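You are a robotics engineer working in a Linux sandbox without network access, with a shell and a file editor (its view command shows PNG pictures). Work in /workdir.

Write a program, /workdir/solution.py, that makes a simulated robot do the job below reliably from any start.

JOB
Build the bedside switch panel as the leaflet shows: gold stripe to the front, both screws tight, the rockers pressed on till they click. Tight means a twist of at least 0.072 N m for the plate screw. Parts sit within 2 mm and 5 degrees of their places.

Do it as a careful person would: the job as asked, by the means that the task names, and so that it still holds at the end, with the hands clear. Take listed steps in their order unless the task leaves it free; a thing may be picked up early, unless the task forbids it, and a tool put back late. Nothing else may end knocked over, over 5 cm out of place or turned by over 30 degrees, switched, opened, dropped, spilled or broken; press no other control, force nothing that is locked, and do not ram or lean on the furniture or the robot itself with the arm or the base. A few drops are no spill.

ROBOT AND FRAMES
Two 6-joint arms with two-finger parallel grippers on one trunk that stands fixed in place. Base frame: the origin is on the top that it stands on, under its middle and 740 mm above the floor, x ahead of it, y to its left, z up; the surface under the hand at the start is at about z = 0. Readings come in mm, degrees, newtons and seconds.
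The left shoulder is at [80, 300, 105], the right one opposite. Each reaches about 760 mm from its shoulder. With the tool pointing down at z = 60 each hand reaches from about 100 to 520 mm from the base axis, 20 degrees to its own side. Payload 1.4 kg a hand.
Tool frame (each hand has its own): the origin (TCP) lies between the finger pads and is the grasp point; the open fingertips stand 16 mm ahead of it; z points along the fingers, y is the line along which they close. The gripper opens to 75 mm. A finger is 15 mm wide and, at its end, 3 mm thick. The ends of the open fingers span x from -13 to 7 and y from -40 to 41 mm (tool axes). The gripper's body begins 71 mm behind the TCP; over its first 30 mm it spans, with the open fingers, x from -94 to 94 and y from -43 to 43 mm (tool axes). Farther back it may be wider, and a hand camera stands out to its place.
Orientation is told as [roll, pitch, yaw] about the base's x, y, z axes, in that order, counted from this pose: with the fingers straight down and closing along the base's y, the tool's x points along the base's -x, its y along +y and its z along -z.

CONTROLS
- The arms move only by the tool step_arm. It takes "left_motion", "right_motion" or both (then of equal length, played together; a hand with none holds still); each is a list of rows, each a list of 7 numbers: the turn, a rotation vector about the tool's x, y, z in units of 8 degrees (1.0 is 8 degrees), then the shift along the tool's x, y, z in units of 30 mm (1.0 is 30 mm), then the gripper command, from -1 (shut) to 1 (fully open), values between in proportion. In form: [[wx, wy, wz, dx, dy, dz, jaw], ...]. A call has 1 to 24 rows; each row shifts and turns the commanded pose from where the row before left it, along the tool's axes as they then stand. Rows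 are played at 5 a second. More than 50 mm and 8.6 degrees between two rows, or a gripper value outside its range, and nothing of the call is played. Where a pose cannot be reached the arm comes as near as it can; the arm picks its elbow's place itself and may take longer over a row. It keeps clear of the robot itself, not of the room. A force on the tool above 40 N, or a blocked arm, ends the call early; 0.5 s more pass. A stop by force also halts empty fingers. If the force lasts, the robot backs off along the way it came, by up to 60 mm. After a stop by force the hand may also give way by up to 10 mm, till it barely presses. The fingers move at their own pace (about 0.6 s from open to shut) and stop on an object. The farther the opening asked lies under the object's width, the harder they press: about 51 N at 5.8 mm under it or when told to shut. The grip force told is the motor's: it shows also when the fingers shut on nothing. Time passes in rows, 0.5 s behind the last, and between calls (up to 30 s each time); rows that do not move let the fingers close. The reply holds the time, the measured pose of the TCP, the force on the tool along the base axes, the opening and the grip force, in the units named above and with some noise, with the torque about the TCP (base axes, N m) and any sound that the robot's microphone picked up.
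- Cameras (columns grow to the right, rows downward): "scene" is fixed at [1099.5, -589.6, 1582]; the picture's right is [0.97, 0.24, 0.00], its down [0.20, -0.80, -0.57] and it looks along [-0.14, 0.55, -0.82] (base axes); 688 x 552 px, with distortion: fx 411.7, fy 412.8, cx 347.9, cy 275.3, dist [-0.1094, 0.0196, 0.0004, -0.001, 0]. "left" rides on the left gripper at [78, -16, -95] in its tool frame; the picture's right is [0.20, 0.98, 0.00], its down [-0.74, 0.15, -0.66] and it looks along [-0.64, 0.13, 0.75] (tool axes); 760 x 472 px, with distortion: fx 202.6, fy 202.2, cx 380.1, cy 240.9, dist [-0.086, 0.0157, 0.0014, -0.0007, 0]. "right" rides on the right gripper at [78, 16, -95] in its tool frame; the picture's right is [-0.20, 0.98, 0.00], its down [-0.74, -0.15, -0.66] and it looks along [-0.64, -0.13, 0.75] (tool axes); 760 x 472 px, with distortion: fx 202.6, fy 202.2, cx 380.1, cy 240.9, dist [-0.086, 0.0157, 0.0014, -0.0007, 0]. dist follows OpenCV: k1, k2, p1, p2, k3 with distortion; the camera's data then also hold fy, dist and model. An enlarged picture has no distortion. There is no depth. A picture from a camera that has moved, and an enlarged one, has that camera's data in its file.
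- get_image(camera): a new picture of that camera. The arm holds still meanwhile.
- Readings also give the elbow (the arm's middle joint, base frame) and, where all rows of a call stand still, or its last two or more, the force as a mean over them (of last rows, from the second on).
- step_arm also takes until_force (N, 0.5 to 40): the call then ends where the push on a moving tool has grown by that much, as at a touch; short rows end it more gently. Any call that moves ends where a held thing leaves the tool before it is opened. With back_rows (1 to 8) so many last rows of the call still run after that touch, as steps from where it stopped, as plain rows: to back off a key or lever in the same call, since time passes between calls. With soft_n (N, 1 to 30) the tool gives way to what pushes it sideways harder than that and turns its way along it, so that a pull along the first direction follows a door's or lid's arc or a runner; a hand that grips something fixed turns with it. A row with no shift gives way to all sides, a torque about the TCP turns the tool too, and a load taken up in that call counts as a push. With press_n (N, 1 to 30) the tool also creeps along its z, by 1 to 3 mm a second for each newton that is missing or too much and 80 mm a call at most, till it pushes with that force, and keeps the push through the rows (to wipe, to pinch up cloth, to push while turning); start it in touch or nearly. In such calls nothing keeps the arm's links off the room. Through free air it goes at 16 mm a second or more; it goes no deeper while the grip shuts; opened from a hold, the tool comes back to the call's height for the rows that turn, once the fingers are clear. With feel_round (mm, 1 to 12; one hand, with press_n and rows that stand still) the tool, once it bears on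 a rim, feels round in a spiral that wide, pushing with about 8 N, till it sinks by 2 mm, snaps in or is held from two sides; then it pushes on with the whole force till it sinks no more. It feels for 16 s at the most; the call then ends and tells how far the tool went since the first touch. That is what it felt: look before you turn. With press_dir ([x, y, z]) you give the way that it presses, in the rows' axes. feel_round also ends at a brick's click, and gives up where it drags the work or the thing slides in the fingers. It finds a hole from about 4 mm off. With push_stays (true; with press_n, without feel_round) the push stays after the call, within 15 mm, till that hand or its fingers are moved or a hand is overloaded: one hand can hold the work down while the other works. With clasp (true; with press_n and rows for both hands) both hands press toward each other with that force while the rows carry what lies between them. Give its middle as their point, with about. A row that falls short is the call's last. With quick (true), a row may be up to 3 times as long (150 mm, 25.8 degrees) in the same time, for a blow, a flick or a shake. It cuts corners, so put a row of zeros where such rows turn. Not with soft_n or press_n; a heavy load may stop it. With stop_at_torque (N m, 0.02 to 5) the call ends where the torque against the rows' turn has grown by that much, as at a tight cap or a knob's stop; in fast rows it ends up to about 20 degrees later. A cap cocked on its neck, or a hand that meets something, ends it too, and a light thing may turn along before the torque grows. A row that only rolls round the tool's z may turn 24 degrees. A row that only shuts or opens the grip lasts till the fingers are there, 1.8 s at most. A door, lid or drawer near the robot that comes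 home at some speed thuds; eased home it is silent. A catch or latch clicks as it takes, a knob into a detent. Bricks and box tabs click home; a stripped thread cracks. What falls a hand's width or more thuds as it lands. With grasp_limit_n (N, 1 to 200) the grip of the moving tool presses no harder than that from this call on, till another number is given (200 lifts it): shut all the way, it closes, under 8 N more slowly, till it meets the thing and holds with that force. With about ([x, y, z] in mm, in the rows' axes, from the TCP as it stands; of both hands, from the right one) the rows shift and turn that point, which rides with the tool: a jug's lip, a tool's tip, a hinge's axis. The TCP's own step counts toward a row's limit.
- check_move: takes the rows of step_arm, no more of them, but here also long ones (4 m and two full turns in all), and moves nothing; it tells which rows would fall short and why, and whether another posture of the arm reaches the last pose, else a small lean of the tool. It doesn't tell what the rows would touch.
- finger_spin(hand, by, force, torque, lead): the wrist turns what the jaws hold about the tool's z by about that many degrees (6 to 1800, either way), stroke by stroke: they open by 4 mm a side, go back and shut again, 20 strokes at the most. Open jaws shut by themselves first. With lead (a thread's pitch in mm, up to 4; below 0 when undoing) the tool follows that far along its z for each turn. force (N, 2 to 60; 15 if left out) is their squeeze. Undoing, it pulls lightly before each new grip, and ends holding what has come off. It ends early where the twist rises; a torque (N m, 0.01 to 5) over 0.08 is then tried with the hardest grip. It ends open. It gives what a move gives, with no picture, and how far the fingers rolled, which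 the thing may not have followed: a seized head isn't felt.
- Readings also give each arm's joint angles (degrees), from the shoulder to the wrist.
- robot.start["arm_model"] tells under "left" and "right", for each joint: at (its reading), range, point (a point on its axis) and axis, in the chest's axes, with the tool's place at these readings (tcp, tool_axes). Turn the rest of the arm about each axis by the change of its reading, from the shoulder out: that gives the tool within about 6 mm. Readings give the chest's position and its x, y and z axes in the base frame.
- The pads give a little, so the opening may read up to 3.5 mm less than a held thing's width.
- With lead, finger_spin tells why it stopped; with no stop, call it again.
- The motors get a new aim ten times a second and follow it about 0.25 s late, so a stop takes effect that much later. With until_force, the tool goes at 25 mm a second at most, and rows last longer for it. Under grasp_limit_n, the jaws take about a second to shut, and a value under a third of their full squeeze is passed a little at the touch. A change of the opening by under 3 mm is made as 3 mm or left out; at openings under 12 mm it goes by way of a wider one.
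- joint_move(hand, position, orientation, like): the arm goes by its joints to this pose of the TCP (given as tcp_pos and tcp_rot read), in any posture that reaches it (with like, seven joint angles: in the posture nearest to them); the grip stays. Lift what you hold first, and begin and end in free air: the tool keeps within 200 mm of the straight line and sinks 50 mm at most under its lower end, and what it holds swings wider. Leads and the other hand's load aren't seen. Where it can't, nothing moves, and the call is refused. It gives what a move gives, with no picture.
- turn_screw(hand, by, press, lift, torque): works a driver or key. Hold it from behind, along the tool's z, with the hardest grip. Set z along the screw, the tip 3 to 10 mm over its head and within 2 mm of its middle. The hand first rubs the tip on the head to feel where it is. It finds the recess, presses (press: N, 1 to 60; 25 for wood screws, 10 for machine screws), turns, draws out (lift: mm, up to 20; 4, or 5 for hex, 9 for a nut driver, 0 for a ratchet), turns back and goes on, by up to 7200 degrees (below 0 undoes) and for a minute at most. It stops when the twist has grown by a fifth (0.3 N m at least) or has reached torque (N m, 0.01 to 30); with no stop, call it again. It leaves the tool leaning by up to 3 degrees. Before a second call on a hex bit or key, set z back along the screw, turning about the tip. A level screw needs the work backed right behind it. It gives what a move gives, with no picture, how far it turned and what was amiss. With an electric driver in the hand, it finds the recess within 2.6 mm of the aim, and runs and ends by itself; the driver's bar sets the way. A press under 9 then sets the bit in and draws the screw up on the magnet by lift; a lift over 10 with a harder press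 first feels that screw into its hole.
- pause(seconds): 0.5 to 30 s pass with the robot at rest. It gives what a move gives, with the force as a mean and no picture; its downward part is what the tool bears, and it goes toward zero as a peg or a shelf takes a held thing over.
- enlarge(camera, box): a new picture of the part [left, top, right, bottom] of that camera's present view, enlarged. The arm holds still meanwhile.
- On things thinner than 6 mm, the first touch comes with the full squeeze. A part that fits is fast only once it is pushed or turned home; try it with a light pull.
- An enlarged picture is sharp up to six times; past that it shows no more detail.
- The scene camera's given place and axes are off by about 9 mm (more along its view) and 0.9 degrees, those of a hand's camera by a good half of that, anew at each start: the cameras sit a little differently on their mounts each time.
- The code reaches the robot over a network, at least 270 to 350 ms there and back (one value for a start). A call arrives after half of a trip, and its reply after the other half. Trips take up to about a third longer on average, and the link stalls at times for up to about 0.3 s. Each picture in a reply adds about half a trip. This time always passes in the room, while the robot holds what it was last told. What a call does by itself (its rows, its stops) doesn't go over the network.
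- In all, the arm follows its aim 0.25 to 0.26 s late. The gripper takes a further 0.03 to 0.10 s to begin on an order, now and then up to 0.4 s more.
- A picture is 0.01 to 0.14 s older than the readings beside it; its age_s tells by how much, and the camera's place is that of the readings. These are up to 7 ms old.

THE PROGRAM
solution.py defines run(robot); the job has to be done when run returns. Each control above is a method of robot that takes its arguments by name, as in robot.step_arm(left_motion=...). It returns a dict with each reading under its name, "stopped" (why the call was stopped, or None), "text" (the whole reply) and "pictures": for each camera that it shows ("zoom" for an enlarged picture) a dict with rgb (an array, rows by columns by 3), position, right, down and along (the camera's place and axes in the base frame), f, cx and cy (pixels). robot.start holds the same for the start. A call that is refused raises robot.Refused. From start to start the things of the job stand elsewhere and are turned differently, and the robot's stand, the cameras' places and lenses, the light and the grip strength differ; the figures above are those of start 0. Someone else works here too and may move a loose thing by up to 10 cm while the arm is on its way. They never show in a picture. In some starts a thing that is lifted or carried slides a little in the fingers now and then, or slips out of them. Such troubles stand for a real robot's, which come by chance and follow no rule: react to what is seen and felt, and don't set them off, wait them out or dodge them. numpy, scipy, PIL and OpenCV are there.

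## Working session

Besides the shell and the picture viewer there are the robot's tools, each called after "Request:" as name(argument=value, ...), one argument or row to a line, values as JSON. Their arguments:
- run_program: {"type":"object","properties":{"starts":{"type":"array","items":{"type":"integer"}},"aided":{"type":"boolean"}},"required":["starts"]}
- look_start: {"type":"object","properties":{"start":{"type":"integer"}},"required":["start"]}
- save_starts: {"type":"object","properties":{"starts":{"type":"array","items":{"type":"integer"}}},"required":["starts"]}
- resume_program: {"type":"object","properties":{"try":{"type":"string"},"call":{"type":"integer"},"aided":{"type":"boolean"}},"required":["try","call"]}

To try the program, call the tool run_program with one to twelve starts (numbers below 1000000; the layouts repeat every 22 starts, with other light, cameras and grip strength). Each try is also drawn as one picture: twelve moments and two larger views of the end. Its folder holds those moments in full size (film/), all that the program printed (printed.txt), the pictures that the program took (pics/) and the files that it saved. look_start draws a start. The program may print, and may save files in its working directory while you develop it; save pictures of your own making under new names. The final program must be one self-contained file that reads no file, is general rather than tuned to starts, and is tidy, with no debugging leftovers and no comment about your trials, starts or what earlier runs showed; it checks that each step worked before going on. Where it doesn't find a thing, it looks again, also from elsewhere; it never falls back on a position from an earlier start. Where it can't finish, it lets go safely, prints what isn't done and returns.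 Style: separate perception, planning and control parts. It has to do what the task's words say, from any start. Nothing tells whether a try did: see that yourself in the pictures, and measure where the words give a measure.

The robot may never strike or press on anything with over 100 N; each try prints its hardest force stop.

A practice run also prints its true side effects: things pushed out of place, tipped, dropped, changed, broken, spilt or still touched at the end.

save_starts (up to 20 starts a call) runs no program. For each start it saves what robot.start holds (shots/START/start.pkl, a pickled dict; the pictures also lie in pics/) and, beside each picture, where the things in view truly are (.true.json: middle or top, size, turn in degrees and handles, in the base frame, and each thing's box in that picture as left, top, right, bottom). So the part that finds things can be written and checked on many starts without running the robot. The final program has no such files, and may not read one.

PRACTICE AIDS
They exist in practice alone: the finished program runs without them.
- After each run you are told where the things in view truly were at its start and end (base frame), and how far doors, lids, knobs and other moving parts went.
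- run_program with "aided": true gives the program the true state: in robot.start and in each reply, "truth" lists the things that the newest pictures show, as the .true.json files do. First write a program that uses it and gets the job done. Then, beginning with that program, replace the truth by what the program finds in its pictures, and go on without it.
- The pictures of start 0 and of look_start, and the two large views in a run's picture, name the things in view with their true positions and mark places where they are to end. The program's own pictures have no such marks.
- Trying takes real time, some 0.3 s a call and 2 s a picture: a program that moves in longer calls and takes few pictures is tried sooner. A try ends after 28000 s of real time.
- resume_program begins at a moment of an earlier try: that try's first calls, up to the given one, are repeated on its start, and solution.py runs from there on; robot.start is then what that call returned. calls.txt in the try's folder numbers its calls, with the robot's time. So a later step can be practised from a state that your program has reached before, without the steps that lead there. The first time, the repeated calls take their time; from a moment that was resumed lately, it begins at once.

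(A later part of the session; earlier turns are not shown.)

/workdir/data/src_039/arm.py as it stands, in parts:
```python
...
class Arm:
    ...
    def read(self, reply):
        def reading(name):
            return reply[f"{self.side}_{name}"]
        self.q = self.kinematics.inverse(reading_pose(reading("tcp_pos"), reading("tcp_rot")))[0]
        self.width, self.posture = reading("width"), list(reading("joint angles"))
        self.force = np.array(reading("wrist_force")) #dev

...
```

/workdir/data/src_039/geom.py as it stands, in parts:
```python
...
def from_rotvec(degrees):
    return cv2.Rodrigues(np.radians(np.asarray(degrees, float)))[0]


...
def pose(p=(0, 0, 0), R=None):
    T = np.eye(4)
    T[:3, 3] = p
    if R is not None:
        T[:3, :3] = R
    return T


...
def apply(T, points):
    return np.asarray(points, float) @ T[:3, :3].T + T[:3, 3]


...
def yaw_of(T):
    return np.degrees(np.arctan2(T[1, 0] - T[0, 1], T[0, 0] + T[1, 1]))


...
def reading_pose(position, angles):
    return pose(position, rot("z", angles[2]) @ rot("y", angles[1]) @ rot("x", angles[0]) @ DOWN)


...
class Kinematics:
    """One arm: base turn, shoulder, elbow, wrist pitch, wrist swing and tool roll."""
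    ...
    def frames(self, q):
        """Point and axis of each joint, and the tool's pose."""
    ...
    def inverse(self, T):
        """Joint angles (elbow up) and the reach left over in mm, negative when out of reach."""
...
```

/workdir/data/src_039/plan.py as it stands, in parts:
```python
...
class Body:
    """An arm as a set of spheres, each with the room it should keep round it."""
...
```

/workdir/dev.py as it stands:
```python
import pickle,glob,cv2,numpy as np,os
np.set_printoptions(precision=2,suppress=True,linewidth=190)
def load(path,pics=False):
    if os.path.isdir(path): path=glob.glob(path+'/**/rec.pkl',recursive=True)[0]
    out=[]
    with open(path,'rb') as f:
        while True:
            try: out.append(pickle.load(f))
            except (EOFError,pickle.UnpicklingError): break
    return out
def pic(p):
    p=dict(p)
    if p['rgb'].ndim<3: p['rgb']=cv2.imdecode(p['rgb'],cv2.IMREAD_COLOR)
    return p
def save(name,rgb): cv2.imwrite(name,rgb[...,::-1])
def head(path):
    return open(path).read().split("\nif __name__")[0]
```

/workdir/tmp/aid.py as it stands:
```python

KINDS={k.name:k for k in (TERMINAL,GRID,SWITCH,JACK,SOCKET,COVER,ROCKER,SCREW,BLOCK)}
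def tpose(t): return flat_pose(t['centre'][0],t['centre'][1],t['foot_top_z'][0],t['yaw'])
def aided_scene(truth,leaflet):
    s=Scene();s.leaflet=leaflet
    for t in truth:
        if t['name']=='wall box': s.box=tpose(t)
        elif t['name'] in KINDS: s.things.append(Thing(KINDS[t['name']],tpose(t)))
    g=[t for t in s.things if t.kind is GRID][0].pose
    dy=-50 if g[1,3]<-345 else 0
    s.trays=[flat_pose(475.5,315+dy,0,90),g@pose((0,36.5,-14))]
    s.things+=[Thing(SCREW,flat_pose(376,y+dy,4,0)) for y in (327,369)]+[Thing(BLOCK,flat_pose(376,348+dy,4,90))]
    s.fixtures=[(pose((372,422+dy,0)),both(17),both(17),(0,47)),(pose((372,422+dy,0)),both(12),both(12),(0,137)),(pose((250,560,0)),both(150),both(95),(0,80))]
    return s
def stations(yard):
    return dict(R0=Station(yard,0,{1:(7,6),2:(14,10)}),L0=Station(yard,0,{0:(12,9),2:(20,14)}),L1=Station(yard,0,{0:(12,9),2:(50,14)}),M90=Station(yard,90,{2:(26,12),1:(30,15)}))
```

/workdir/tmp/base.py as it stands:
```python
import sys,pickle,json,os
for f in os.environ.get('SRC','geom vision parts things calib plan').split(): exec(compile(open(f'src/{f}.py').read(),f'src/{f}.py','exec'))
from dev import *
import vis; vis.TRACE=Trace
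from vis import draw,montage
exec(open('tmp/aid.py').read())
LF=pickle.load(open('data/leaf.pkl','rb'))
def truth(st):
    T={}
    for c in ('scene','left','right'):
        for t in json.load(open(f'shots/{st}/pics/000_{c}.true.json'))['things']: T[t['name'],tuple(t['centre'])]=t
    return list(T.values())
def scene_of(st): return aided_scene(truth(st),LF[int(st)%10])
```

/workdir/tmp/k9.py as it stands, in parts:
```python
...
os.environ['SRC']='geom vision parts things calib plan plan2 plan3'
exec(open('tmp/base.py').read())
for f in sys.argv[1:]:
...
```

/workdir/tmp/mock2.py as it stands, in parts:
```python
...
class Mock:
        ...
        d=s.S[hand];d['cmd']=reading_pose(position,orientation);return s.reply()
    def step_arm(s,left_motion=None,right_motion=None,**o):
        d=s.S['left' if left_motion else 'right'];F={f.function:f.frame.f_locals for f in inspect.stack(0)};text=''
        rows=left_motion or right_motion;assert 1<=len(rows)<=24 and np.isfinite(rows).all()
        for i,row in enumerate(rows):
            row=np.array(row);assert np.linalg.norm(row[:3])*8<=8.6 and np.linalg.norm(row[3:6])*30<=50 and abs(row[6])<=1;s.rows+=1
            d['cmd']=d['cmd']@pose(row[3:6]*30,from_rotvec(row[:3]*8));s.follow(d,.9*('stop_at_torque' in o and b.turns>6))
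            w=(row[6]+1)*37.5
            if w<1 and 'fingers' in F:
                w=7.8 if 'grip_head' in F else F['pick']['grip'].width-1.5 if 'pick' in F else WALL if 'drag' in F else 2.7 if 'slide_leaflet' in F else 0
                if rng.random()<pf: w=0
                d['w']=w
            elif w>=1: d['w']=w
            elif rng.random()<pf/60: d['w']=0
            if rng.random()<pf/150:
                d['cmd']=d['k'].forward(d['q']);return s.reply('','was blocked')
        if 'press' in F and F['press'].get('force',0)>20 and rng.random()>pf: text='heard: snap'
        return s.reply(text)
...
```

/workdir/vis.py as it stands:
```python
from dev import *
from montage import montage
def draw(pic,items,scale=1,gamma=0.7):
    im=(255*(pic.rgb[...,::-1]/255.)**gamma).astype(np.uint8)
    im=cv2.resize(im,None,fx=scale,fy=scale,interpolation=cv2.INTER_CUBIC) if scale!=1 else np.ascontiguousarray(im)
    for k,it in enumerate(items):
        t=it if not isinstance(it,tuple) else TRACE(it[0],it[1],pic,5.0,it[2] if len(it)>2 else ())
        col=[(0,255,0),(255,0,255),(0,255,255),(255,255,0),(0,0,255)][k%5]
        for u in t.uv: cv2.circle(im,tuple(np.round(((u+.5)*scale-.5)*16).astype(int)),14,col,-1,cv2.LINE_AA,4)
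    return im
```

View /workdir/tmp/m1.png

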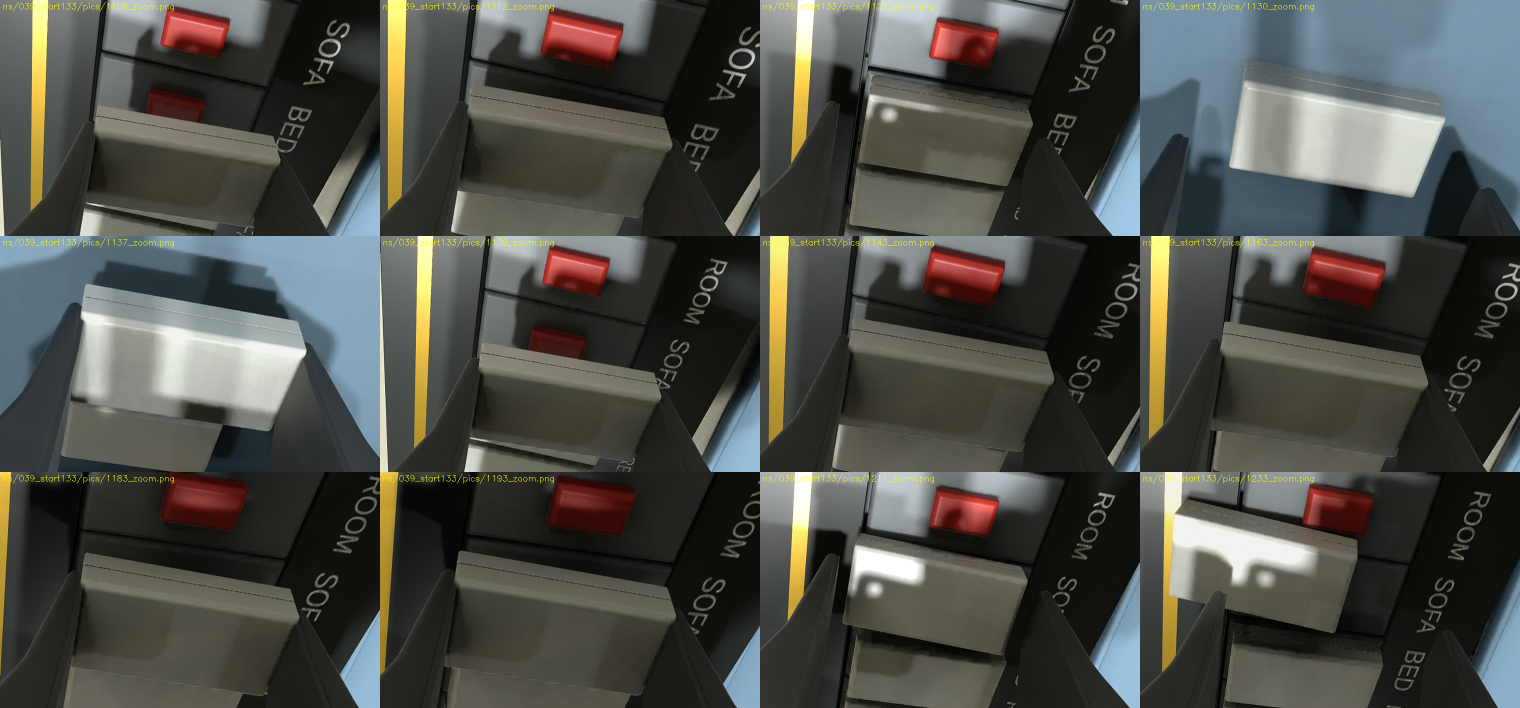

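```bash
cd /workdir && cat src/plan3.py | sed -n 1,100p; sed -n '/^def free_ways/,/^def viewpoints/p' src/plan.py; P=runs/039_start134/pics; ls $P | grep png | sort -n | sed 's/.png//;s/_zoom/z/;s/_left/L/;s/_right/R/' | tail -42 | tr '\n' ' '; awk '$1>=455 && $1<=520' runs/039_start134/calls.txt | awk '{printf "%s:%s%.1f ", $1, substr($4,1,1), $2-t; t=$2}'
```

```text
# ======================================================================================
# Planning: grips for fitting the parts and turning the screws
# ======================================================================================


class Placing:
    """A grip that takes a thing to its seat, stopping `short` above it where the fingers have no room.
    Where that grip can't be had as the thing lies, it is taken with a `first` one and set down at `staging`."""

    def __init__(self, thing, grip, seat, short, cost):
        self.thing, self.grip, self.seat, self.short, self.cost = thing, grip, seat, short, cost
        self.first, self.staging, self.snaps = None, None, 0


class Handling:
    """Chooses how an arm is to take a thing up and bring it to a seat."""

    def __init__(self, scene, arm, thing):
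        self.scene, self.arm, self.thing = scene, arm, thing
        self.obstacles, self.inside = scene.obstacles(thing), scene.assembly(thing)

    def opening(self, grip, T):
        """An opening with which the fingers can go down round the thing lying at T, or None."""
        for play in (12, 7):
            width = min(max(grip.width + play, 12), 75)
            if self.arm.reaches(T @ grip.pose, self.obstacles, width, rise=22, spare=0.2, load=NO_LOAD):
                return width
        return None

    def short(self, tool, width):
        """How far above this pose in the box's frame the fingers have to stop."""
        points, radii = self.arm.body.gripper(width + 4)
        points = apply(tool, points)
        return next((h for h in np.arange(0, 20, 0.5) if (self.inside.distance(points + h * Z) - radii).min() > 0.3), 20.0)

    def placings(self, seat, failed):
        """The ways to hold the thing at its seat, the best first; those like the failed grips count as worse."""
        kind, around, found = self.thing.kind, self.scene.surroundings(self.thing), []
        for turn, grip in itertools.product(kind.turns, [grip for grip in kind.grips if grip.lean <= 40]):
            turned = seat @ pose(R=rot("z", turn))
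            if self.arm.reaches(self.scene.box @ turned @ grip.pose, around, grip.width + 4, rise=kind.entry + 10, load=NO_LOAD):
                short = self.short(turned @ grip.pose, grip.width)
                alike = sum(other.width == grip.width and abs(other.lean - grip.lean) < 8 for other in failed)
                found.append(Placing(self.thing, grip, turned, short, grip.cost + 2.0 * short + 12 * alike))
        return sorted((placing for placing in found if placing.short <= kind.drop), key=lambda placing: placing.cost)

    def choose(self, seat, failed):
        """The best way to bring the thing to a seat, or None."""
        kind, margin, placings = self.thing.kind, self.arm.kinematics.margin, self.placings(seat, failed)
        firsts = sorted((grip for grip in kind.grips if self.opening(grip, self.thing.pose)), key=lambda grip: grip.cost)
        direct = next((placing for placing in placings if placing.grip in firsts), None)
        if kind in (GRID, COVER):
            return direct
        spots = [flat_pose(x, self.arm.kinematics.sign * y, 0, yaw) for x, y in STAGING for yaw in range(0, 360, 15)]
        spots = [S for S in spots if self.obstacles.distance(apply(S, kind.corners * (1.3, 1.3, 0) + 8 * Z)).min() > 7.9]
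        for placing in placings:
            if direct and direct.cost < placing.cost + 25:
                break
            able = [S for S in spots if margin(S @ placing.grip.pose) > 12 and self.opening(placing.grip, S)]
            for grip, S in itertools.product(firsts[:6], able):
                if margin(S @ grip.pose) > 12 and self.opening(grip, S):
                    placing.first, placing.staging, placing.cost = grip, S, placing.cost + 25
                    return placing
        return direct


def best_placing(scene, arm, kind, seat, failed):
    """The best way to bring one of the loose things of a kind to a seat, or None; sets how near the leaflet may be."""
    for thing in sorted(scene.loose(kind), key=lambda thing: abs(thing.pose[1, 3])):
        best = np.inf, None, 0
        for scene.give in Scene.GIVES:
            risk = 4.0 * (scene.give - Scene.GIVES[0]) + 4.0 * max(scene.give, 0)
            placing = risk < best[0] and Handling(scene, arm, thing).choose(seat, failed)
            if placing and placing.cost + risk < best[0]:
                best = placing.cost + risk, placing, scene.give
        _, placing, scene.give = best
        if placing:
            return placing
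    return None


class Spinning:
    """The grip with which an arm turns a screw at this seat, and the yaws between which its strokes go."""

    OPEN, LONGEST = 18.0, 170

    def __init__(self, arm, seat, obstacles):
        self.grip, self.first, self.sweep, self.merit = None, 0, 0, -20
        yaws = np.arange(-250, 181, 10)
        for grip in SCREW.grips:
            poses = [flat_pose(*seat[:3, 3], yaw) @ grip.pose for yaw in yaws]
            able = [arm.reaches(shifted(T, Z), obstacles, self.OPEN, spare=0.5, load=NO_LOAD) and
                    arm.reaches(shifted(T, 5 * Z), obstacles, self.OPEN, spare=2.5, load=NO_LOAD) for T in poses]
            for i in np.flatnonzero(able):
                sweep = min(10 * (able[i::-1] + [False]).index(False) - 10, self.LONGEST)
                merit = min(sweep, 130) + sweep / 10 - 2.5 * grip.lean + arm.kinematics.margin(poses[i]) / 50
                if merit > self.merit and sweep >= 40 and arm.reaches(poses[i], obstacles, 0, rise=34, spare=-1, load=NO_LOAD):
                    self.grip, self.first, self.sweep, self.merit = grip, yaws[i], sweep, merit
def free_ways(start, goal, room, pad):
    """Series of joint angles from start to goal, the simplest first; room(q, pad) is the clearance at q.
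    Away from both ends the hand keeps `pad` more of it."""
    spare = [min(room(start, 0), 4.0) - 0.5, min(room(goal, 0), 4.0) - 0.5]

    def free(way):
        for q in way[np.argsort(np.arange(len(way)) % 4, kind="stable")]:
            away = [np.abs((q - end) * (1, 1, 1, 0.6, 0.5, 0.1)).max() for end in (start, goal)]
            if room(q, np.clip(min(away) - 1, 0, pad)) < min(4.0, *(s + 0.3 * d for s, d in zip(spare, away))):
                return False
        return True

    dice, raised = np.random.default_rng(0), np.array([0, -1.0, 0, 0, 0, 0])
    detours = [[]] + [[(start + goal) / 2 + raised * a + (0, 0, b, 0, 0, 0)] for a in (6, 12, 20, 30) for b in (0, a / 2, a)]
    detours += [[start + raised * a + (0, 0, b, 0, 0, 0), goal + raised * a + (0, 0, b, 0, 0, 0)]
                for a in (5, 10, 18, 30, 45) for b in (0, a / 2, a)]
    for i in range(40 if pad else 300):
        stops = [start + t * (goal - start) for t in sorted(dice.random(2))]
        detours.append([q + raised * 12 + dice.normal(size=6) * (6 + i / 15) for q in stops])
    for stops in detours:
        stops = [start] + [np.clip(q, Kinematics.LOW + (5, 5, 30, 5, 5, 5), Kinematics.HIGH - 5) for q in stops] + [goal]
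        legs = [between(a, b) for a, b in zip(stops, stops[1:])]
        if all(room(q, 0) > 4 for q in stops[1:-1]) and all(map(free, legs)):
            yield np.vstack(legs)
426z 432z 440z 444z 446z 451z 453z 459z 464z 467z 470z 478z 481z 486z 488z 495z 500z 523L 526L 529L 531L 533L 545L 548L 550L 553L 555L 567L 570L 572L 574L 577L 589L 592L 594L 596L 598L 611L 614L 616L 618L 620L 455:e978.6 456:s1.5 457:s1.5 458:s1.5 459:s2.1 460:j1.0 461:s1.3 462:j1.1 463:s1.1 464:j1.0 465:s1.1 466:s1.1 467:s1.1 468:s1.0 469:s1.1 470:s1.0 471:s1.3 472:s2.0 473:j1.1 474:s4.0 475:s3.6 476:g0.4 477:s3.7 478:s3.4 479:g0.4 480:s5.6 481:g0.4 482:s3.7 483:g0.3 484:s7.5 485:g0.4 486:s7.0 487:s2.0 488:j1.1 489:s1.5 490:j1.1 491:s1.3 492:s1.4 493:s2.1 494:j1.1 495:s4.0 496:s3.9 497:g0.3 498:s3.8 499:s3.4 500:g0.4 501:s5.5 502:g0.3 503:s3.7 504:g0.4 505:s6.9 506:g0.4 507:s7.0 508:s2.0 509:j1.1 510:s1.5 511:j1.1 512:s1.3 513:s1.5 514:s2.0 515:j1.1 516:s3.9 517:s3.9 518:g0.4 519:s3.7 520:s3.5 
```

```bash
cd /workdir && grep -n "STAGING =" src/*.py; P=runs/039_start134/pics; ./py montage.py tmp/m1.png 4 380 $P/470_zoom.png $P/478_zoom.png $P/481_zoom.png $P/486_zoom.png $P/488_zoom.png $P/495_zoom.png $P/500_zoom.png $P/523_left.png; for n in 478 481 486 488 495 500; do head -c 130 $P/${n}_zoom.json; echo; done; awk '$1>=425 && $1<=456' runs/039_start134/calls.txt | awk '{printf "%s:%s%.1f ", $1, substr($4,1,1), $2-t; t=$2}'; sed -n '/^class Kinematics/,$p' src/geom.py | head -75
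```

```text
src/plan3.py:118:STAGING = ((285, 330), (285, 390), (230, 350), (290, 280))
{"position": [524.5, 45.5, 196.5], "right": [-0.9775, -0.2014, 0.062], "down": [-0.1363, 0.8287, 0.5428], "along": [-0.1607, 0.522
{"position": [423.3, 191.6, 156.5], "right": [-0.9745, -0.2225, 0.0293], "down": [-0.144, 0.7204, 0.6784], "along": [-0.172, 0.656
{"position": [425.0, 192.5, 160.9], "right": [-0.9707, -0.239, 0.0265], "down": [-0.1571, 0.7135, 0.6828], "along": [-0.1821, 0.65
{"position": [208.8, 308.0, 153.2], "right": [-0.2374, 0.971, 0.0275], "down": [0.754, 0.1664, 0.6355], "along": [0.6126, 0.1716, 
{"position": [159.1, 307.7, 84.3], "right": [-0.2022, 0.9701, -0.1342], "down": [0.169, 0.1695, 0.9709], "along": [0.9647, 0.1736,
{"position": [155.6, 309.5, 92.7], "right": [-0.19, 0.9725, -0.1345], "down": [0.1716, 0.1678, 0.9707], "along": [0.9667, 0.1614, 
425:s924.1 426:e0.4 427:s2.1 428:s1.5 429:s2.0 430:s2.9 431:s1.2 432:s1.5 433:s1.9 434:e0.3 435:j3.8 436:s3.3 437:e0.4 438:s2.2 439:s1.7 440:s2.0 441:s2.2 442:e0.4 443:s5.1 444:e0.3 445:s2.4 446:s1.4 447:s2.1 448:j1.1 449:s3.3 450:e0.4 451:s2.2 452:s1.7 453:s2.1 454:s2.2 455:e0.4 456:s1.5 class Kinematics:
    """One arm: base turn, shoulder, elbow, wrist pitch, wrist swing and tool roll."""

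    LOW = np.array([-148.0, -88.0, 2.0, -88.0, 2.0, -118.0])
    HIGH = np.array([173.0, 118.0, 175.0, 88.0, 178.0, 118.0])
    MASSES = np.array([0.0, 1.5, 1.0, 0.35, 0.0, 0.7])
    SHOULDER = (20.0, 105.0)
    UPPER, FORE, WRIST, HAND, OFFSET = 264.0, (245.0, 60.0), 74.0, 166.3, 44.0

    def __init__(self, side):
        self.sign = 1.0 if side == "left" else -1.0
        self.base = np.array([60.0, 300.0 * self.sign, 0.0])

    def frames(self, q):
        """Point and axis of each joint, and the tool's pose."""
        s = self.sign
        R1 = rot("z", -s * q[0])
        R2 = R1 @ rot("y", q[1])
        R3 = R2 @ rot("y", q[2] - 90)
        R4 = R3 @ rot("y", q[3] - 90)
        R5 = R4 @ rot("x", s * (q[4] - 90))
        R6 = R5 @ rot("z", s * q[5])
        p2 = self.base + R1 @ [self.SHOULDER[0], 0, self.SHOULDER[1]]
        p3 = p2 + R2[:, 2] * self.UPPER
        p4 = p3 + R3 @ [self.FORE[0], 0, self.FORE[1]]
        p5 = p4 - R4[:, 2] * self.WRIST
        tcp = p5 + R6 @ [-self.OFFSET, 0, -self.HAND]
        points = np.array([self.base, p2, p3, p4, p5, p5])
        axes = np.array([-s * R1[:, 2], R1[:, 1], R1[:, 1], R1[:, 1], s * R4[:, 0], s * R5[:, 2]])
        return points, axes, pose(tcp, R6 @ DOWN)

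    def forward(self, q):
        return self.frames(q)[2]

    def gravity(self, q):
        """Rough torque of the links' weight on each joint, in N m."""
        points, axes, tool = self.frames(q)
        centres = np.array([points[1], (points[1] + 2 * points[2]) / 3, (points[2] + 2 * points[3]) / 3,
                            points[4], points[4], apply(tool, (-38, 0, -100))])
        pulls = np.cumsum((self.MASSES[:, None] * centres)[::-1], 0)[::-1] - np.cumsum(self.MASSES[::-1])[::-1, None] * points
        return dot(np.cross(pulls, (0, 0, -0.00981)), axes)

    def inverse(self, T):
        """Joint angles (elbow up) and the reach left over in mm, negative when out of reach."""
        s = self.sign
        x, z = T[:3, 0], T[:3, 2]
        p5 = T[:3, 3] - self.OFFSET * x - self.HAND * z - self.base
        heading = np.arctan2(p5[1], p5[0])
        out = np.array([np.cos(heading), np.sin(heading), 0.0])
        side = np.array([-out[1], out[0], 0.0])
        lean = np.arctan2(z @ out, -z[2])
        swing = np.arcsin(np.clip(z @ side, -1, 1))
        axis5 = np.cos(lean) * out + [0, 0, np.sin(lean)]
        roll = np.arctan2(np.cross(axis5, -x) @ -z, axis5 @ -x)
        r = p5 @ out - self.WRIST * np.sin(lean) - self.SHOULDER[0]
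        h = p5[2] + self.WRIST * np.cos(lean) - self.SHOULDER[1]
        fore, span = np.hypot(*self.FORE), np.hypot(r, h)
        bend = np.arccos(np.clip((span ** 2 - self.UPPER ** 2 - fore ** 2) / (2 * self.UPPER * fore), -1, 1))
        q2 = np.arctan2(r, h) - np.arctan2(fore * np.sin(bend), self.UPPER + fore * np.cos(bend))
        q3 = bend + np.arctan2(self.FORE[1], self.FORE[0])
        q = np.degrees([-s * heading, q2, q3, np.pi - lean - q2 - q3, np.pi / 2 + s * swing, s * roll])
        return q, self.UPPER + fore - span

    def margin(self, T):
        """Room left at this pose, in degrees, to the nearest joint limit or the stretched elbow."""
        q, spare = self.inverse(T)
        return min((q - self.LOW).min(), (self.HIGH - q).min(), (spare - 8.0) * 0.7)
```

View /workdir/tmp/m1.png

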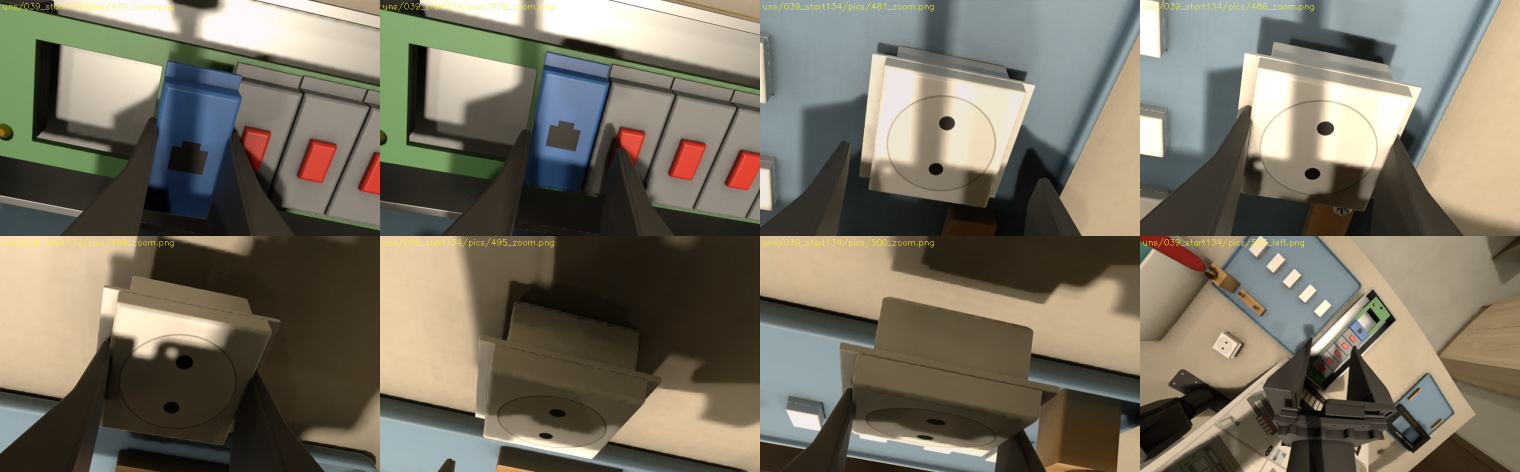

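```bash
cd /workdir && sed -n '/^class Body/,/^def /p' src/plan.py | head -60; cat > tmp/k10.py <<'E'
import sys,os,glob,re,collections
os.environ['SRC']='geom vision parts things calib'
exec(open('tmp/base.py').read())
C=collections.Counter(); ex={}
for run in sorted(glob.glob('runs/03[5678]_start*')):
    if not os.path.exists(run+'/rec.pkl'): continue
    try:
      for n,name,kw,r,w in load(run):
        for l in str(r.get('text','')).splitlines():
            if 'out of reach' in l or 'itself' in l:
                k=re.sub(r'[-\d.]+','#',l)[:230]; C[k]+=1; s='left' if 'left_motion' in kw else 'right'
                ex.setdefault(k,[]).append(f"{run[5:8]}/{run[14:]}:{n}{np.round(r[s+'_joint angles']).astype(int).tolist()}")
    except Exception as e: print(run,e)
for k,c in C.most_common(8): print(c,k,ex[k][:4])
E
./py tmp/k10.py 2>&1 | cut -c1-520
```

```text
class Body:
    """An arm as a set of spheres, each with the room it should keep round it."""

    def __init__(self, kinematics):
        self.kinematics = kinematics
        finger = []
        for (x0, y0, z0), (x1, y1, z1) in zip(FINGER, FINGER[1:]):
            for t in np.linspace(0, 1, int((z0 - z1) / 7) + 1, endpoint=False):
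                x, y, z = x0 + t * (x1 - x0), y0 + t * (y1 - y0), z0 + t * (z1 - z0)
                finger += [(6, 0, z), (x, 0, z), *spread((6, y, z), (x, 3, z), 14)]
        self.finger = np.array(finger)
        rail = [(x, y, -84, 15) for x in np.linspace(-80, -8, 5) for y in np.linspace(-36, 36, 5)]
        motor = [(-44, 0, z, 36) for z in (-115, -140, -166)]
        camera = [(78, -16 * kinematics.sign, -97, 20), (50, -10 * kinematics.sign, -112, 14), (20, 0, -120, 14)]
        self.hand = np.array(rail + motor + camera, float)

    def gripper(self, width):
        """Points of the hand in the tool's frame, and the room that each needs."""
        fingers = np.vstack([(self.finger + (0, width / 2, 0)) * (1, k, 1) for k in (-1, 1)])
        return np.vstack([self.hand[:, :3], fingers]), np.r_[self.hand[:, 3] + 4, np.minimum(0.05 * (15.7 - fingers[:, 2]), 3)]

    def clearance(self, q, width, obstacles, load, pad):
        """The room to spare at these true joint angles; the hand and its load count as larger by `pad`."""
        pivots, _, tool = self.kinematics.frames(q)
        up = unit(np.cross(pivots[3] - pivots[2], np.cross(Z, pivots[3] - pivots[2])))
        links = np.vstack([np.linspace(pivots[1], pivots[2], 18), np.linspace(pivots[2] + 50 * up, pivots[3], 10),
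                           np.linspace(pivots[3], pivots[4], 3)])
        points, radii = self.gripper(width)
        gaps = obstacles.distance(np.vstack([links, apply(tool, np.vstack([points, load[:, :3]]))]))
        return (gaps - np.r_[np.full(len(links), 38.5), radii + pad, load[:, 3] + pad]).min()


def row_cost(kinematics, path):
2 left hand out of reach, approached as far as the arm can: row # (row #: the arm would meet the robot's body; short by # mm and # degrees) ['037/91:351[-4, -22, 0, 133, 63, 102, 8]', '038/128:354[-2, -19, 0, 132, 65, 104, 7]']
1 left hand out of reach, approached as far as the arm can: row # (row #: the arm can't take that pose from this posture; short by # mm and # degrees) ['035/47:172[3, 56, 0, 39, 78, 82, 94]']
```

```bash
cd /workdir && ./py - <<'E'
import sys,os
os.environ['SRC']='geom vision parts things calib plan plan2 plan3'
exec(open('tmp/base.py').read())
for f in ['36','37','38']:
  for run,L in pickle.load(open(f'data/notes{f}.pkl','rb')):
    s=''
    for n,name,kw in L:
        if name=='choice' and (kw['first'] or 'socket' in kw['kind']):
            S=kw['staging']
            s+=f" {kw['kind'][:3]}{kw['grip'][0]:.0f}/{kw['grip'][1]:.0f}"+(f"<{kw['first'][0]:.0f}/{kw['first'][1]:.0f}@{S[0,3]:.0f},{S[1,3]:.0f},{yaw_of(S):.0f}" if kw['first'] else '')
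    print(run[14:],s,end=' | ')
E
```

```text
72  swi0/0<90/20@285,330,0 swi0/0<90/15@285,330,0 swi0/5<90/20@285,330,0 swi0/5<90/20@285,330,0 soc0/20 | 73  swi0/10<90/20@285,330,-90 soc0/30 soc0/35 | 74  | 77  | 78  swi0/0<90/20@285,330,0 swi0/5<90/20@285,330,0 swi0/10<0/40@285,330,0 soc0/25 | 79  swi0/0<90/15@285,330,0 swi0/0<90/15@285,330,0 swi0/5<90/20@285,330,0 swi0/5<90/20@285,330,0 soc0/20 | 80  swi0/0<90/15@285,330,0 swi0/0<90/20@285,330,0 swi0/5<90/20@285,330,0 soc0/20 | 81  swi0/0<90/15@285,330,0 swi0/0<180/-15@285,330,75 swi0/5<270/40@285,330,30 soc0/20 | 82  swi0/0<90/15@285,330,0 swi0/0<90/15@285,330,0 swi0/5<0/25@285,330,0 soc0/20 | 84  swi0/0<90/20@285,330,0 swi0/5<90/35@285,330,0 swi0/10<90/45@285,330,-90 soc0/20 | 86  swi0/5<90/15@285,330,0 swi0/5<270/15@285,330,0 swi0/10<270/20@285,330,0 swi0/10<90/20@285,330,0 soc0/20 | 87  swi0/0<90/15@285,330,0 swi0/0<90/15@285,330,0 soc0/20 | 100  ter0/0<270/20@285,-330,0 swi0/0<90/20@285,330,0 swi0/0<90/20@285,330,0 swi0/10<0/40@285,330,0 soc0/20 | 101  swi0/0<90/15@285,330,0 swi0/0<90/15@285,330,0 swi0/5<90/20@285,330,0 swi0/10<90/20@285,330,0 soc0/20 swi0/10<0/0@285,330,0 | 108  swi0/0<90/20@285,330,0 swi0/0<270/15@285,330,0 swi0/5<90/20@285,330,0 swi0/10<90/20@285,330,0 soc0/20 | 88  swi0/0<270/20@285,330,0 swi0/5<90/20@285,330,0 swi0/5<90/25@285,330,0 soc0/25 | 89  ter270/0<270/25@285,-330,0 swi0/0<90/15@285,330,0 swi0/0<90/15@285,330,0 swi0/5<0/30@285,330,0 soc0/20 | 90  swi0/0<90/20@285,330,0 swi0/5<90/20@285,330,0 swi0/5<90/20@285,330,0 swi0/10<90/20@285,330,0 soc0/25 | 91  swi0/0<90/15@285,330,0 swi0/0<90/20@285,330,0 swi0/5<90/20@285,330,0 swi0/5<90/30@285,330,0 soc0/20 swi0/10<0/0@285,330,0 swi0/10<0/-5@285,330,0 | 92  swi0/0<90/15@285,330,0 swi0/0<90/15@285,330,0 swi0/5<90/20@285,330,0 swi0/5<0/25@285,330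,0 soc0/20 | 93  swi0/0<0/25@285,330,0 swi0/5<90/20@285,330,0 soc0/25 | 96  swi0/0<90/20@285,330,0 swi0/0<90/20@285,330,0 swi0/5<90/25@285,330,0 swi0/10<0/-15@285,330,0 soc0/25 | 97  swi0/0<270/25@285,330,15 swi0/0<90/20@285,330,0 swi0/5<90/20@285,330,0 swi0/10<90/20@285,330,0 soc0/20 | 99  swi0/0<90/20@285,330,0 swi0/0<90/20@285,330,0 swi0/5<90/30@285,330,0 soc0/20 soc0/20 | 110  swi0/0<270/20@285,330,0 swi0/5<90/20@285,330,0 swi0/5<90/25@285,330,0 soc0/25 | 111  ter270/0<90/25@285,-330,180 swi0/0<90/15@285,330,0 swi0/0<180/-20@285,330,60 swi0/0<90/15@285,330,0 swi0/5<0/30@285,330,0 soc0/20 | 113  swi0/0<90/15@285,330,0 swi0/0<90/20@285,330,0 swi0/5<90/20@285,330,0 swi0/10<90/30@285,330,0 soc0/20 | 115  swi0/0<0/25@285,330,0 swi0/0<90/20@285,330,0 soc0/20 | 118  swi0/0<90/20@285,330,0 swi0/5<90/20@285,330,0 swi0/5<90/25@285,330,0 swi0/10<0/-15@285,330,0 soc0/25 | 121  ter270/0<270/20@285,-330,0 swi0/0<90/20@285,330,0 swi0/0<90/20@285,330,0 swi0/5<90/30@285,330,0 soc0/20 | 122  swi0/0<90/20@285,330,0 swi0/0<90/20@285,330,0 swi0/10<0/40@285,330,0 soc0/25 | 123  swi0/0<90/15@285,330,0 swi0/0<90/15@285,330,0 swi0/5<90/20@285,330,0 swi0/10<90/20@285,330,0 soc0/20 | 127  swi0/0<90/20@285,330,-105 swi0/5<90/15@285,330,-75 soc0/25 | 128  swi0/0<270/20@285,330,0 swi0/5<90/35@285,330,0 soc0/20 | 130  swi0/0<90/20@285,330,0 swi0/0<90/20@285,330,0 swi0/5<90/20@285,330,0 swi0/10<90/20@285,330,0 soc0/20 | 131  swi0/0<90/15@285,330,0 swi0/0<90/15@285,330,0 swi0/5<0/25@285,330,0 soc0/20 | 
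```

```bash
cd /workdir && cat > tmp/k11.py <<'E'
import sys,os,glob,re,collections
os.environ['SRC']='geom vision parts things calib plan'
exec(open('tmp/base.py').read())
K={s:Kinematics(s) for s in ('left','right')}; B={s:Body(K[s]) for s in K}
def seg(p,a,b):
    t=np.clip((p-a)@(b-a)/((b-a)@(b-a)),0,1); return np.linalg.norm(p-a-t[:,None]*(b-a),axis=1)
def gaps(s,q):
    piv,_,tool=K[s].frames(q); P=apply(tool,B[s].hand[:,:3]); R=B[s].hand[:,3]
    a=seg(P,piv[0],piv[1])-R; b=seg(P,piv[1],piv[2])-R
    return a.min(),a.argmin(),b.min(),b.argmin()
if __name__=='__main__':
  rows=[]
  for run in sorted(glob.glob('runs/03[678]_start*')):
    if not os.path.exists(run+'/rec.pkl'): continue
    prev={}
    for n,name,kw,r,w in load(run):
        if 'left_tcp_pos' not in r: continue
        for s in K:
            T=reading_pose(r[s+'_tcp_pos'],r[s+'_tcp_rot']); q=K[s].inverse(T)[0]
            if s+'_motion' in kw:
                bad=[l for l in r['text'].splitlines() if 'out of reach' in l]
                g=gaps(s,q)
                if bad:
                    print(run[5:],n,bad[0][55:200],np.round(g))
                    C=prev[s].copy()
                    for i,row in enumerate(kw[s+'_motion']):
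                        C=C@pose(np.array(row[3:6])*30,from_rotvec(np.array(row[:3])*8)); qq=K[s].inverse(C)[0]
                        print('   ',i+1,qq.round().astype(int),np.round(gaps(s,qq)).astype(int),end=';')
                    print()
                else: rows.append((*g,run[5:8]+run[14:],n,q.round().astype(int).tolist()))
            prev[s]=T
  print(len(rows))
  for k in (0,2):
    print(sorted([(round(r[k]),int(r[k+1]),r[4],r[5],r[6]) for r in rows])[:7], np.percentile([r[k] for r in rows],[0.1,0.5,1,5]).round())
E
./py tmp/k11.py 2>&1 | cut -c1-1500
```

```text
037_start91 351 n: row 5 (row 5: the arm would meet the robot's body; short by 8.0 mm and 4.0 degrees) [54. 28. 48. 28.]
    1 [ -6 -23 129  58 108  26] [97 28 96 28];    2 [ -5 -23 130  59 106  21] [83 28 82 28];    3 [ -5 -22 131  60 104  16] [70 28 68 28];    4 [ -4 -22 132  62 102  11] [60 28 55 28];    5 [ -4 -21 134  63 100   5] [51 28 44 28];    6 [ -5 -19 131  61  97   1] [63 28 57 28];    7 [ -7 -13 126  57  93  -2] [88 28 84 28];    8 [ -8 -10 123  54  91  -4] [104  28 100  28];    9 [ -9  -8 122  53  90  -5] [111  28 107  28];    10 [ -9  -8 122  53  89  -5] [115  28 111  28];    11 [ -9  -7 121  53  89  -6] [116  28 112  28];    12 [ -9  -7 121  53  89  -6] [116  28 112  28];
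038_start128 354 n: row 17 (row 17: the arm would meet the robot's body; short by 5.0 mm and 3.0 degrees) [56. 28. 45. 28.]
    1 [  8  -7 126  64 125  99] [163  24 163  24];    2 [  8  -8 125  63 125  95] [164  24 164  24];    3 [  5 -11 125  61 124  87] [168  24 167  24];    4 [  2 -15 124  58 123  74] [175  24 174  24];    5 [ -2 -19 123  55 122  62] [184  24 182  24];    6 [ -5 -23 122  53 121  50] [178  28 178  28];    7 [ -5 -23 123  54 120  47] [162  28 162  28];    8 [ -5 -22 125  56 119  44] [146  28 146  28];    9 [ -4 -21 125  56 118  42] [137  28 137  28];    10 [ -4 -20 126  57 117  39] [129  28 129  28];    11 [ -3 -20 127  58 115  34] [112  28 112  28];    12 [ -3 -20 128  59 113  29] [97 28 97 28];    13 [ -3 -19 129  61 111  24] [83 28 82 28];    14 [ -2 -19 131  62 109  19] [71 28 69 28];    15 [ -2 -19 132  63 107  14] [60 28 56 28];    16 [ -1 -18 133  65 105   9] [52 28 44 28];    17 [ -1 -18 134  66 103   4] [47 28 34 28];    18 [ -3 -15 131  63 100  -1] [59 28 51 28];    19 [ -5 -10 127  58  95  -4] [82 28 77 28];    20 [ -6  -6 124  56  93  -6] [97 28 93 28];    21 [ -7  -5 123  55  92  -7] [104  28 100  28];    22 [ -7  -4 123  54  91  -7] [108  28 103  28];    23 [ -7  -4 122  54  91  -8] [109  28 105  28];    24 [ -7  -4 122  54  91  -8] [109  28 105  28];
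30455
[(58, 28, '03789', 326, [-10, -32, 145, 37, 85, -10]), (58, 28, '038111', 80, [1, -9, 133, 58, 99, 1]), (60, 28, '03789', 330, [-10, -33, 143, 37, 85, -10]), (62, 28, '03684', 340, [-12, -46, 157, 24, 82, -9]), (63, 28, '037100', 456, [-10, -37, 151, 28, 85, -4]), (63, 28, '03789', 328, [-10, -31, 149, 30, 85, -10]), (63, 28, '03789', 329, [-10, -31, 149, 30, 85, -10])] [ 71.  88.  94. 115.]
[(55, 28, '038111', 80, [1, -9, 133, 58, 99, 1]), (58, 28, '03789', 326, [-10, -32, 145, 37, 85, -10]), (60, 28, '03789', 330, [-10, -33, 143, 37, 85, -10]), (63, 24, '038127', 514, [-44, -4, 145, 76, 37, 13]), (63, 28, '03789', 328, [-10, -31, 149, 30, 85, -10]), (63, 28, '038122', 327, [-11, -36, 151, 28, 85, -5]), (64, 28, '03678', 305, [-9, -37, 151, 28, 85, -3])] [ 71.  87.  92. 111.]
```

```bash
cd /workdir && sed -n '/^class Kind/,/^class Thing/p' src/things.py | grep -v '^$' | head -75; grep -n "ROCKER" src/things.py src/parts.py | cut -c1-220
```

```text
class Kind:
    """A sort of part: its edges, the blocks that it fills, its places in the box and the ways to hold it.
    It meets its opening `entry` above its seat and may be let go `drop` above it. `plug` is half the size of the
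    foot that goes into the opening, or of the cavity that goes over a boss if the part is hollow."""
    def __init__(self, name, shape, blocks, seats, ways, entry=0.0, symmetric=False, drop=0.0, plug=None, hollow=False):
        self.name, self.shape, self.blocks, self.grips = name, shape, blocks, ways
        self.seats = [pose(p) for p in seats]
        self.turns = (0, 180) if symmetric else (0,)
        self.entry, self.drop, self.plug, self.hollow = entry, drop, plug, hollow
        self.low, self.high = np.min(blocks, (0, 2)), np.max(blocks, (0, 2))
        self.corners = np.array(list(itertools.product(*zip(self.low, self.high))))
        self.skin = np.array([p for xs, ys, zs in blocks for y in ys for p in spread((xs[0], y, zs[0]), (xs[1], y, zs[0]), 20)])
    def corners_out(self, *margins):
        return self.corners + np.sign(self.corners - self.corners.mean(0)) * margins
    def dipped(self, side):
        """The pose in which the plug's corner on this side hangs low, just clear of the corner that it is to meet."""
        if not side.any():
            return np.eye(4)
        corner = side * (*self.plug, 0)
        dips, aside = ((0.7, 0.7), 1.2) if self.hollow else ((0.9, 1.1), -0.7)
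        about_y, about_x = np.degrees(np.divide(dips, self.plug)) * side[:2]
        return pose(corner + aside * side, rot("y", about_y) @ rot("x", -about_x)) @ pose(-corner)
def both(half):
    return -half, half
def frame_blocks(outer, inner, zs):
    (x, y), (u, v) = outer, inner
    return [(both(x), (-y, -v), zs), (both(x), (v, y), zs), ((-x, -u), both(y), zs), ((u, x), both(y), zs)]
def module_kind(name, shape, half, slots, symmetric, extra=()):
    blocks = [(both(half), both(28), (0, FLANGE + 2)), (both(half), both(23.5), (0, MODULE_TOP)), *extra]
    ways = grips(ACROSS_Y, MIDDLE, 47, FLANGE + 5, MODULE_TOP) + grips(ACROSS_X, MIDDLE, 2 * half, FLANGE + 5, MODULE_TOP)
    return Kind(name, shape, blocks, [(x, 0, GRID_TOP - FLANGE) for x in slots], ways, FLANGE, symmetric, 9.0, (half - 1.15, 20.3))
TRAY, LEAFLET = tray_shape(), leaflet_shape()
BOX = Kind("box", box_shape(), frame_blocks(BOX_SIZE[:2] / 2, BOX_SIZE[:2] / 2 - WALL, (0, BOX_SIZE[2]))
           + [(both(134), both(52), (0, FLOOR)), ((-134, -104), both(30), (0, LEDGE)), ((104, 134), both(30), (0, LEDGE))], [],
           grips(ACROSS_Y, [(x, y) for x in range(-99, 100, 33) for y in both(50.6)], WALL, 24, 47, range(0, 41, 10)))
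TERMINAL = Kind("terminal block", terminal_shape(), [(both(26), both(10), (0, 20))], [(0, 0, FLOOR)],
                grips(ACROSS_Y, MIDDLE, 20, 11, 20) + grips(ACROSS_X, MIDDLE, 52, 11, 20), 4.6, symmetric=True, plug=(26, 10))
GRID = Kind("grid frame", grid_shape(), frame_blocks((128, 30), (98.75, 20.5), (0, 5)), [(0, 0, LEDGE)],
            grips(ACROSS_Y, [(x, 0) for x in (0, -40, 40)], 60, -2, 5)
            + grips(ACROSS_X, [(x, 0) for x in (0, -25, 25, -50, 50)], 2.5, -1.5, 5), 7.2)
SWITCH = module_kind("switch module", switch_shape(), 12.2, SLOTS[:5], True, [(both(5), both(8), (0, 30.4))])
JACK = module_kind("telephone jack module", jack_shape(), 12.2, SLOTS[5:6], False)
SOCKET = module_kind("socket module", socket_shape(), 24.7, SLOTS[6:], True)
COVER = Kind("cover plate", cover_shape(), frame_blocks(BOX_SIZE[:2] / 2, (100.75, 24.25), (0, 8)), [(0, 0, BOX_SIZE[2])],
             grips(ACROSS_Y, [(x, y) for x in (0, -40, 40) for y in both(38.4)], 28.3, 3.5, 8, range(-10, 21, 5)), 8.5, drop=7.0)
SCREW = Kind("screw", screw_shape(), [(both(3.5), both(3.5), (0, SCREW_LENGTH))], [(x, 0, COVER_TOP - SHANK) for x in both(SCREW_X)],
             grips((0,), MIDDLE, 2 * HEAD, SHANK, SCREW_LENGTH - 1, (0, 5, 10, 15, 20)), SHANK)
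BLOCK = Kind("screw block", block_shape(), [(both(36), both(11), (0, BLOCK_TOP))], [], [], symmetric=True)
DRIVER = Kind("screwdriver", driver_shape(), [(both(17), both(17), (0, 44)), (both(15), both(15), (0, 135))], [], [], symmetric=True)
ROCKER = Kind("switch rocker", rocker_shape(), [(both(11), both(22), (0, 11))], [(x, 0, GRID_TOP - FLANGE + MODULE_TOP) for x in SLOTS[:5]],
              grips(ACROSS_Y, MIDDLE, 44, 4, 11) + grips(ACROSS_X, MIDDLE, 22, 5, 11), 4.2, symmetric=True,
              plug=(5.3, 7.8), hollow=True)
def edge_grip(side):
    """The tool's pose, in the leaflet's frame, that pinches its left (1) or right (-1) edge from above and beside."""
    return LEANING @ pose((206 * side, 110, -3), rot("z", -59 * side) @ rot("x", 90) @ rot("z", 90 + 90 * side))
BIN = (150, 340), (75, 375), (0, 80)  # the corner beside the left tray, in that tray's frame
class Thing:
src/things.py:98:ROCKER = Kind("switch rocker", rocker_shape(), [(both(11), both(22), (0, 11))], [(x, 0, GRID_TOP - FLANGE + MODULE_TOP) for x in SLOTS[:5]],
```

```bash
cd /workdir && cat > tmp/k12.py <<'E'
import sys,os
os.environ['SRC']='geom vision parts things calib plan plan2 plan3'
exec(open('tmp/base.py').read())
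ok=[]
for f in sys.argv[1:]:
  for run,L in pickle.load(open(f'data/notes{f}.pkl','rb')):
    seqs=[];cur=None;pr=None
    for n,name,kw in L:
        if name=='choice': cur=[] if 'rocker' in kw['kind'] else None; seqs+=[cur] if cur is not None else []
        if cur is None: continue
        if name=='press': pr=kw
        if name=='insert': cur.append((n,kw['log'],pr)); pr=None
        if name=='check' and pr: cur.append((n,None,pr)); pr=None
    for c in seqs:
        if len(c)==1 and c[0][2] and c[0][2]['snapped']: ok.append(np.r_[c[0][1][1],c[0][1][-2],c[0][1][-1],c[0][2]['force']])
        elif c:
            print(run[14:],end=' ')
            for n,log,p in c[:6]:
                P='' if p is None else f"P{p['force']:.0f}{'S' if p['snapped'] else 'x'}"
                print(n,'poke' if log is None else '>'.join(','.join(f'{v:.1f}' for v in l) for l in log[[1,-2,-1] if p else [1,-1]]),P,end=' | ')
            print()
ok=np.array(ok); print(len(ok)); print(np.percentile(ok,[2,16,50,84,98],axis=0).round(1))
E
./py tmp/k12.py 38 | cut -c1-420
```

```text
113 898 -1.5,0.3,3.4>4.2,-1.8,1.3  | 912 -2.2,0.5,3.6>-0.4,0.6,-0.5>0.4,0.4,0.0 P21S | 
118 1089 -0.9,1.9,4.7>-1.0,1.2,3.7  | 1103 -1.8,0.9,4.5>-0.6,-0.2,0.6>-0.5,-0.6,-0.1 P21S | 
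123 1014 -4.2,1.9,4.2>-1.2,-1.0,4.1  | 1026 -2.7,0.3,4.0>-1.7,-1.7,3.8  | 1038 -2.3,-0.1,4.6>-2.8,1.7,4.0  | 1056 -2.2,-1.7,4.8>0.1,-0.2,1.6>-0.4,-1.4,1.3 P18S | 
123 1146 -3.0,1.1,3.9>-1.9,-0.3,3.5  | 1160 -2.3,0.2,5.7>0.3,-0.8,0.8>-0.1,-1.4,0.2 P21S | 
127 976 -4.0,1.1,3.2>-1.1,-2.2,3.5  | 989 -1.2,0.2,4.5>1.4,-1.1,1.2>0.3,-1.9,0.4 P18S | 
55
[[-3.3  0.8  3.  -1.2 -1.3 -0.3 -1.9 -1.9 -1.3 15. ]
 [-2.5  1.4  3.5 -0.1 -0.9  0.2 -0.1 -1.1 -0.5 15. ]
 [-1.7  2.   4.   0.7 -0.2  0.6  0.5 -0.  -0.  18. ]
 [-0.9  2.4  4.4  1.4  0.2  1.1  1.3  0.9  0.4 24. ]
 [ 0.   2.9  5.5  1.7  0.6  1.4  2.2  1.6  0.9 27. ]]
```

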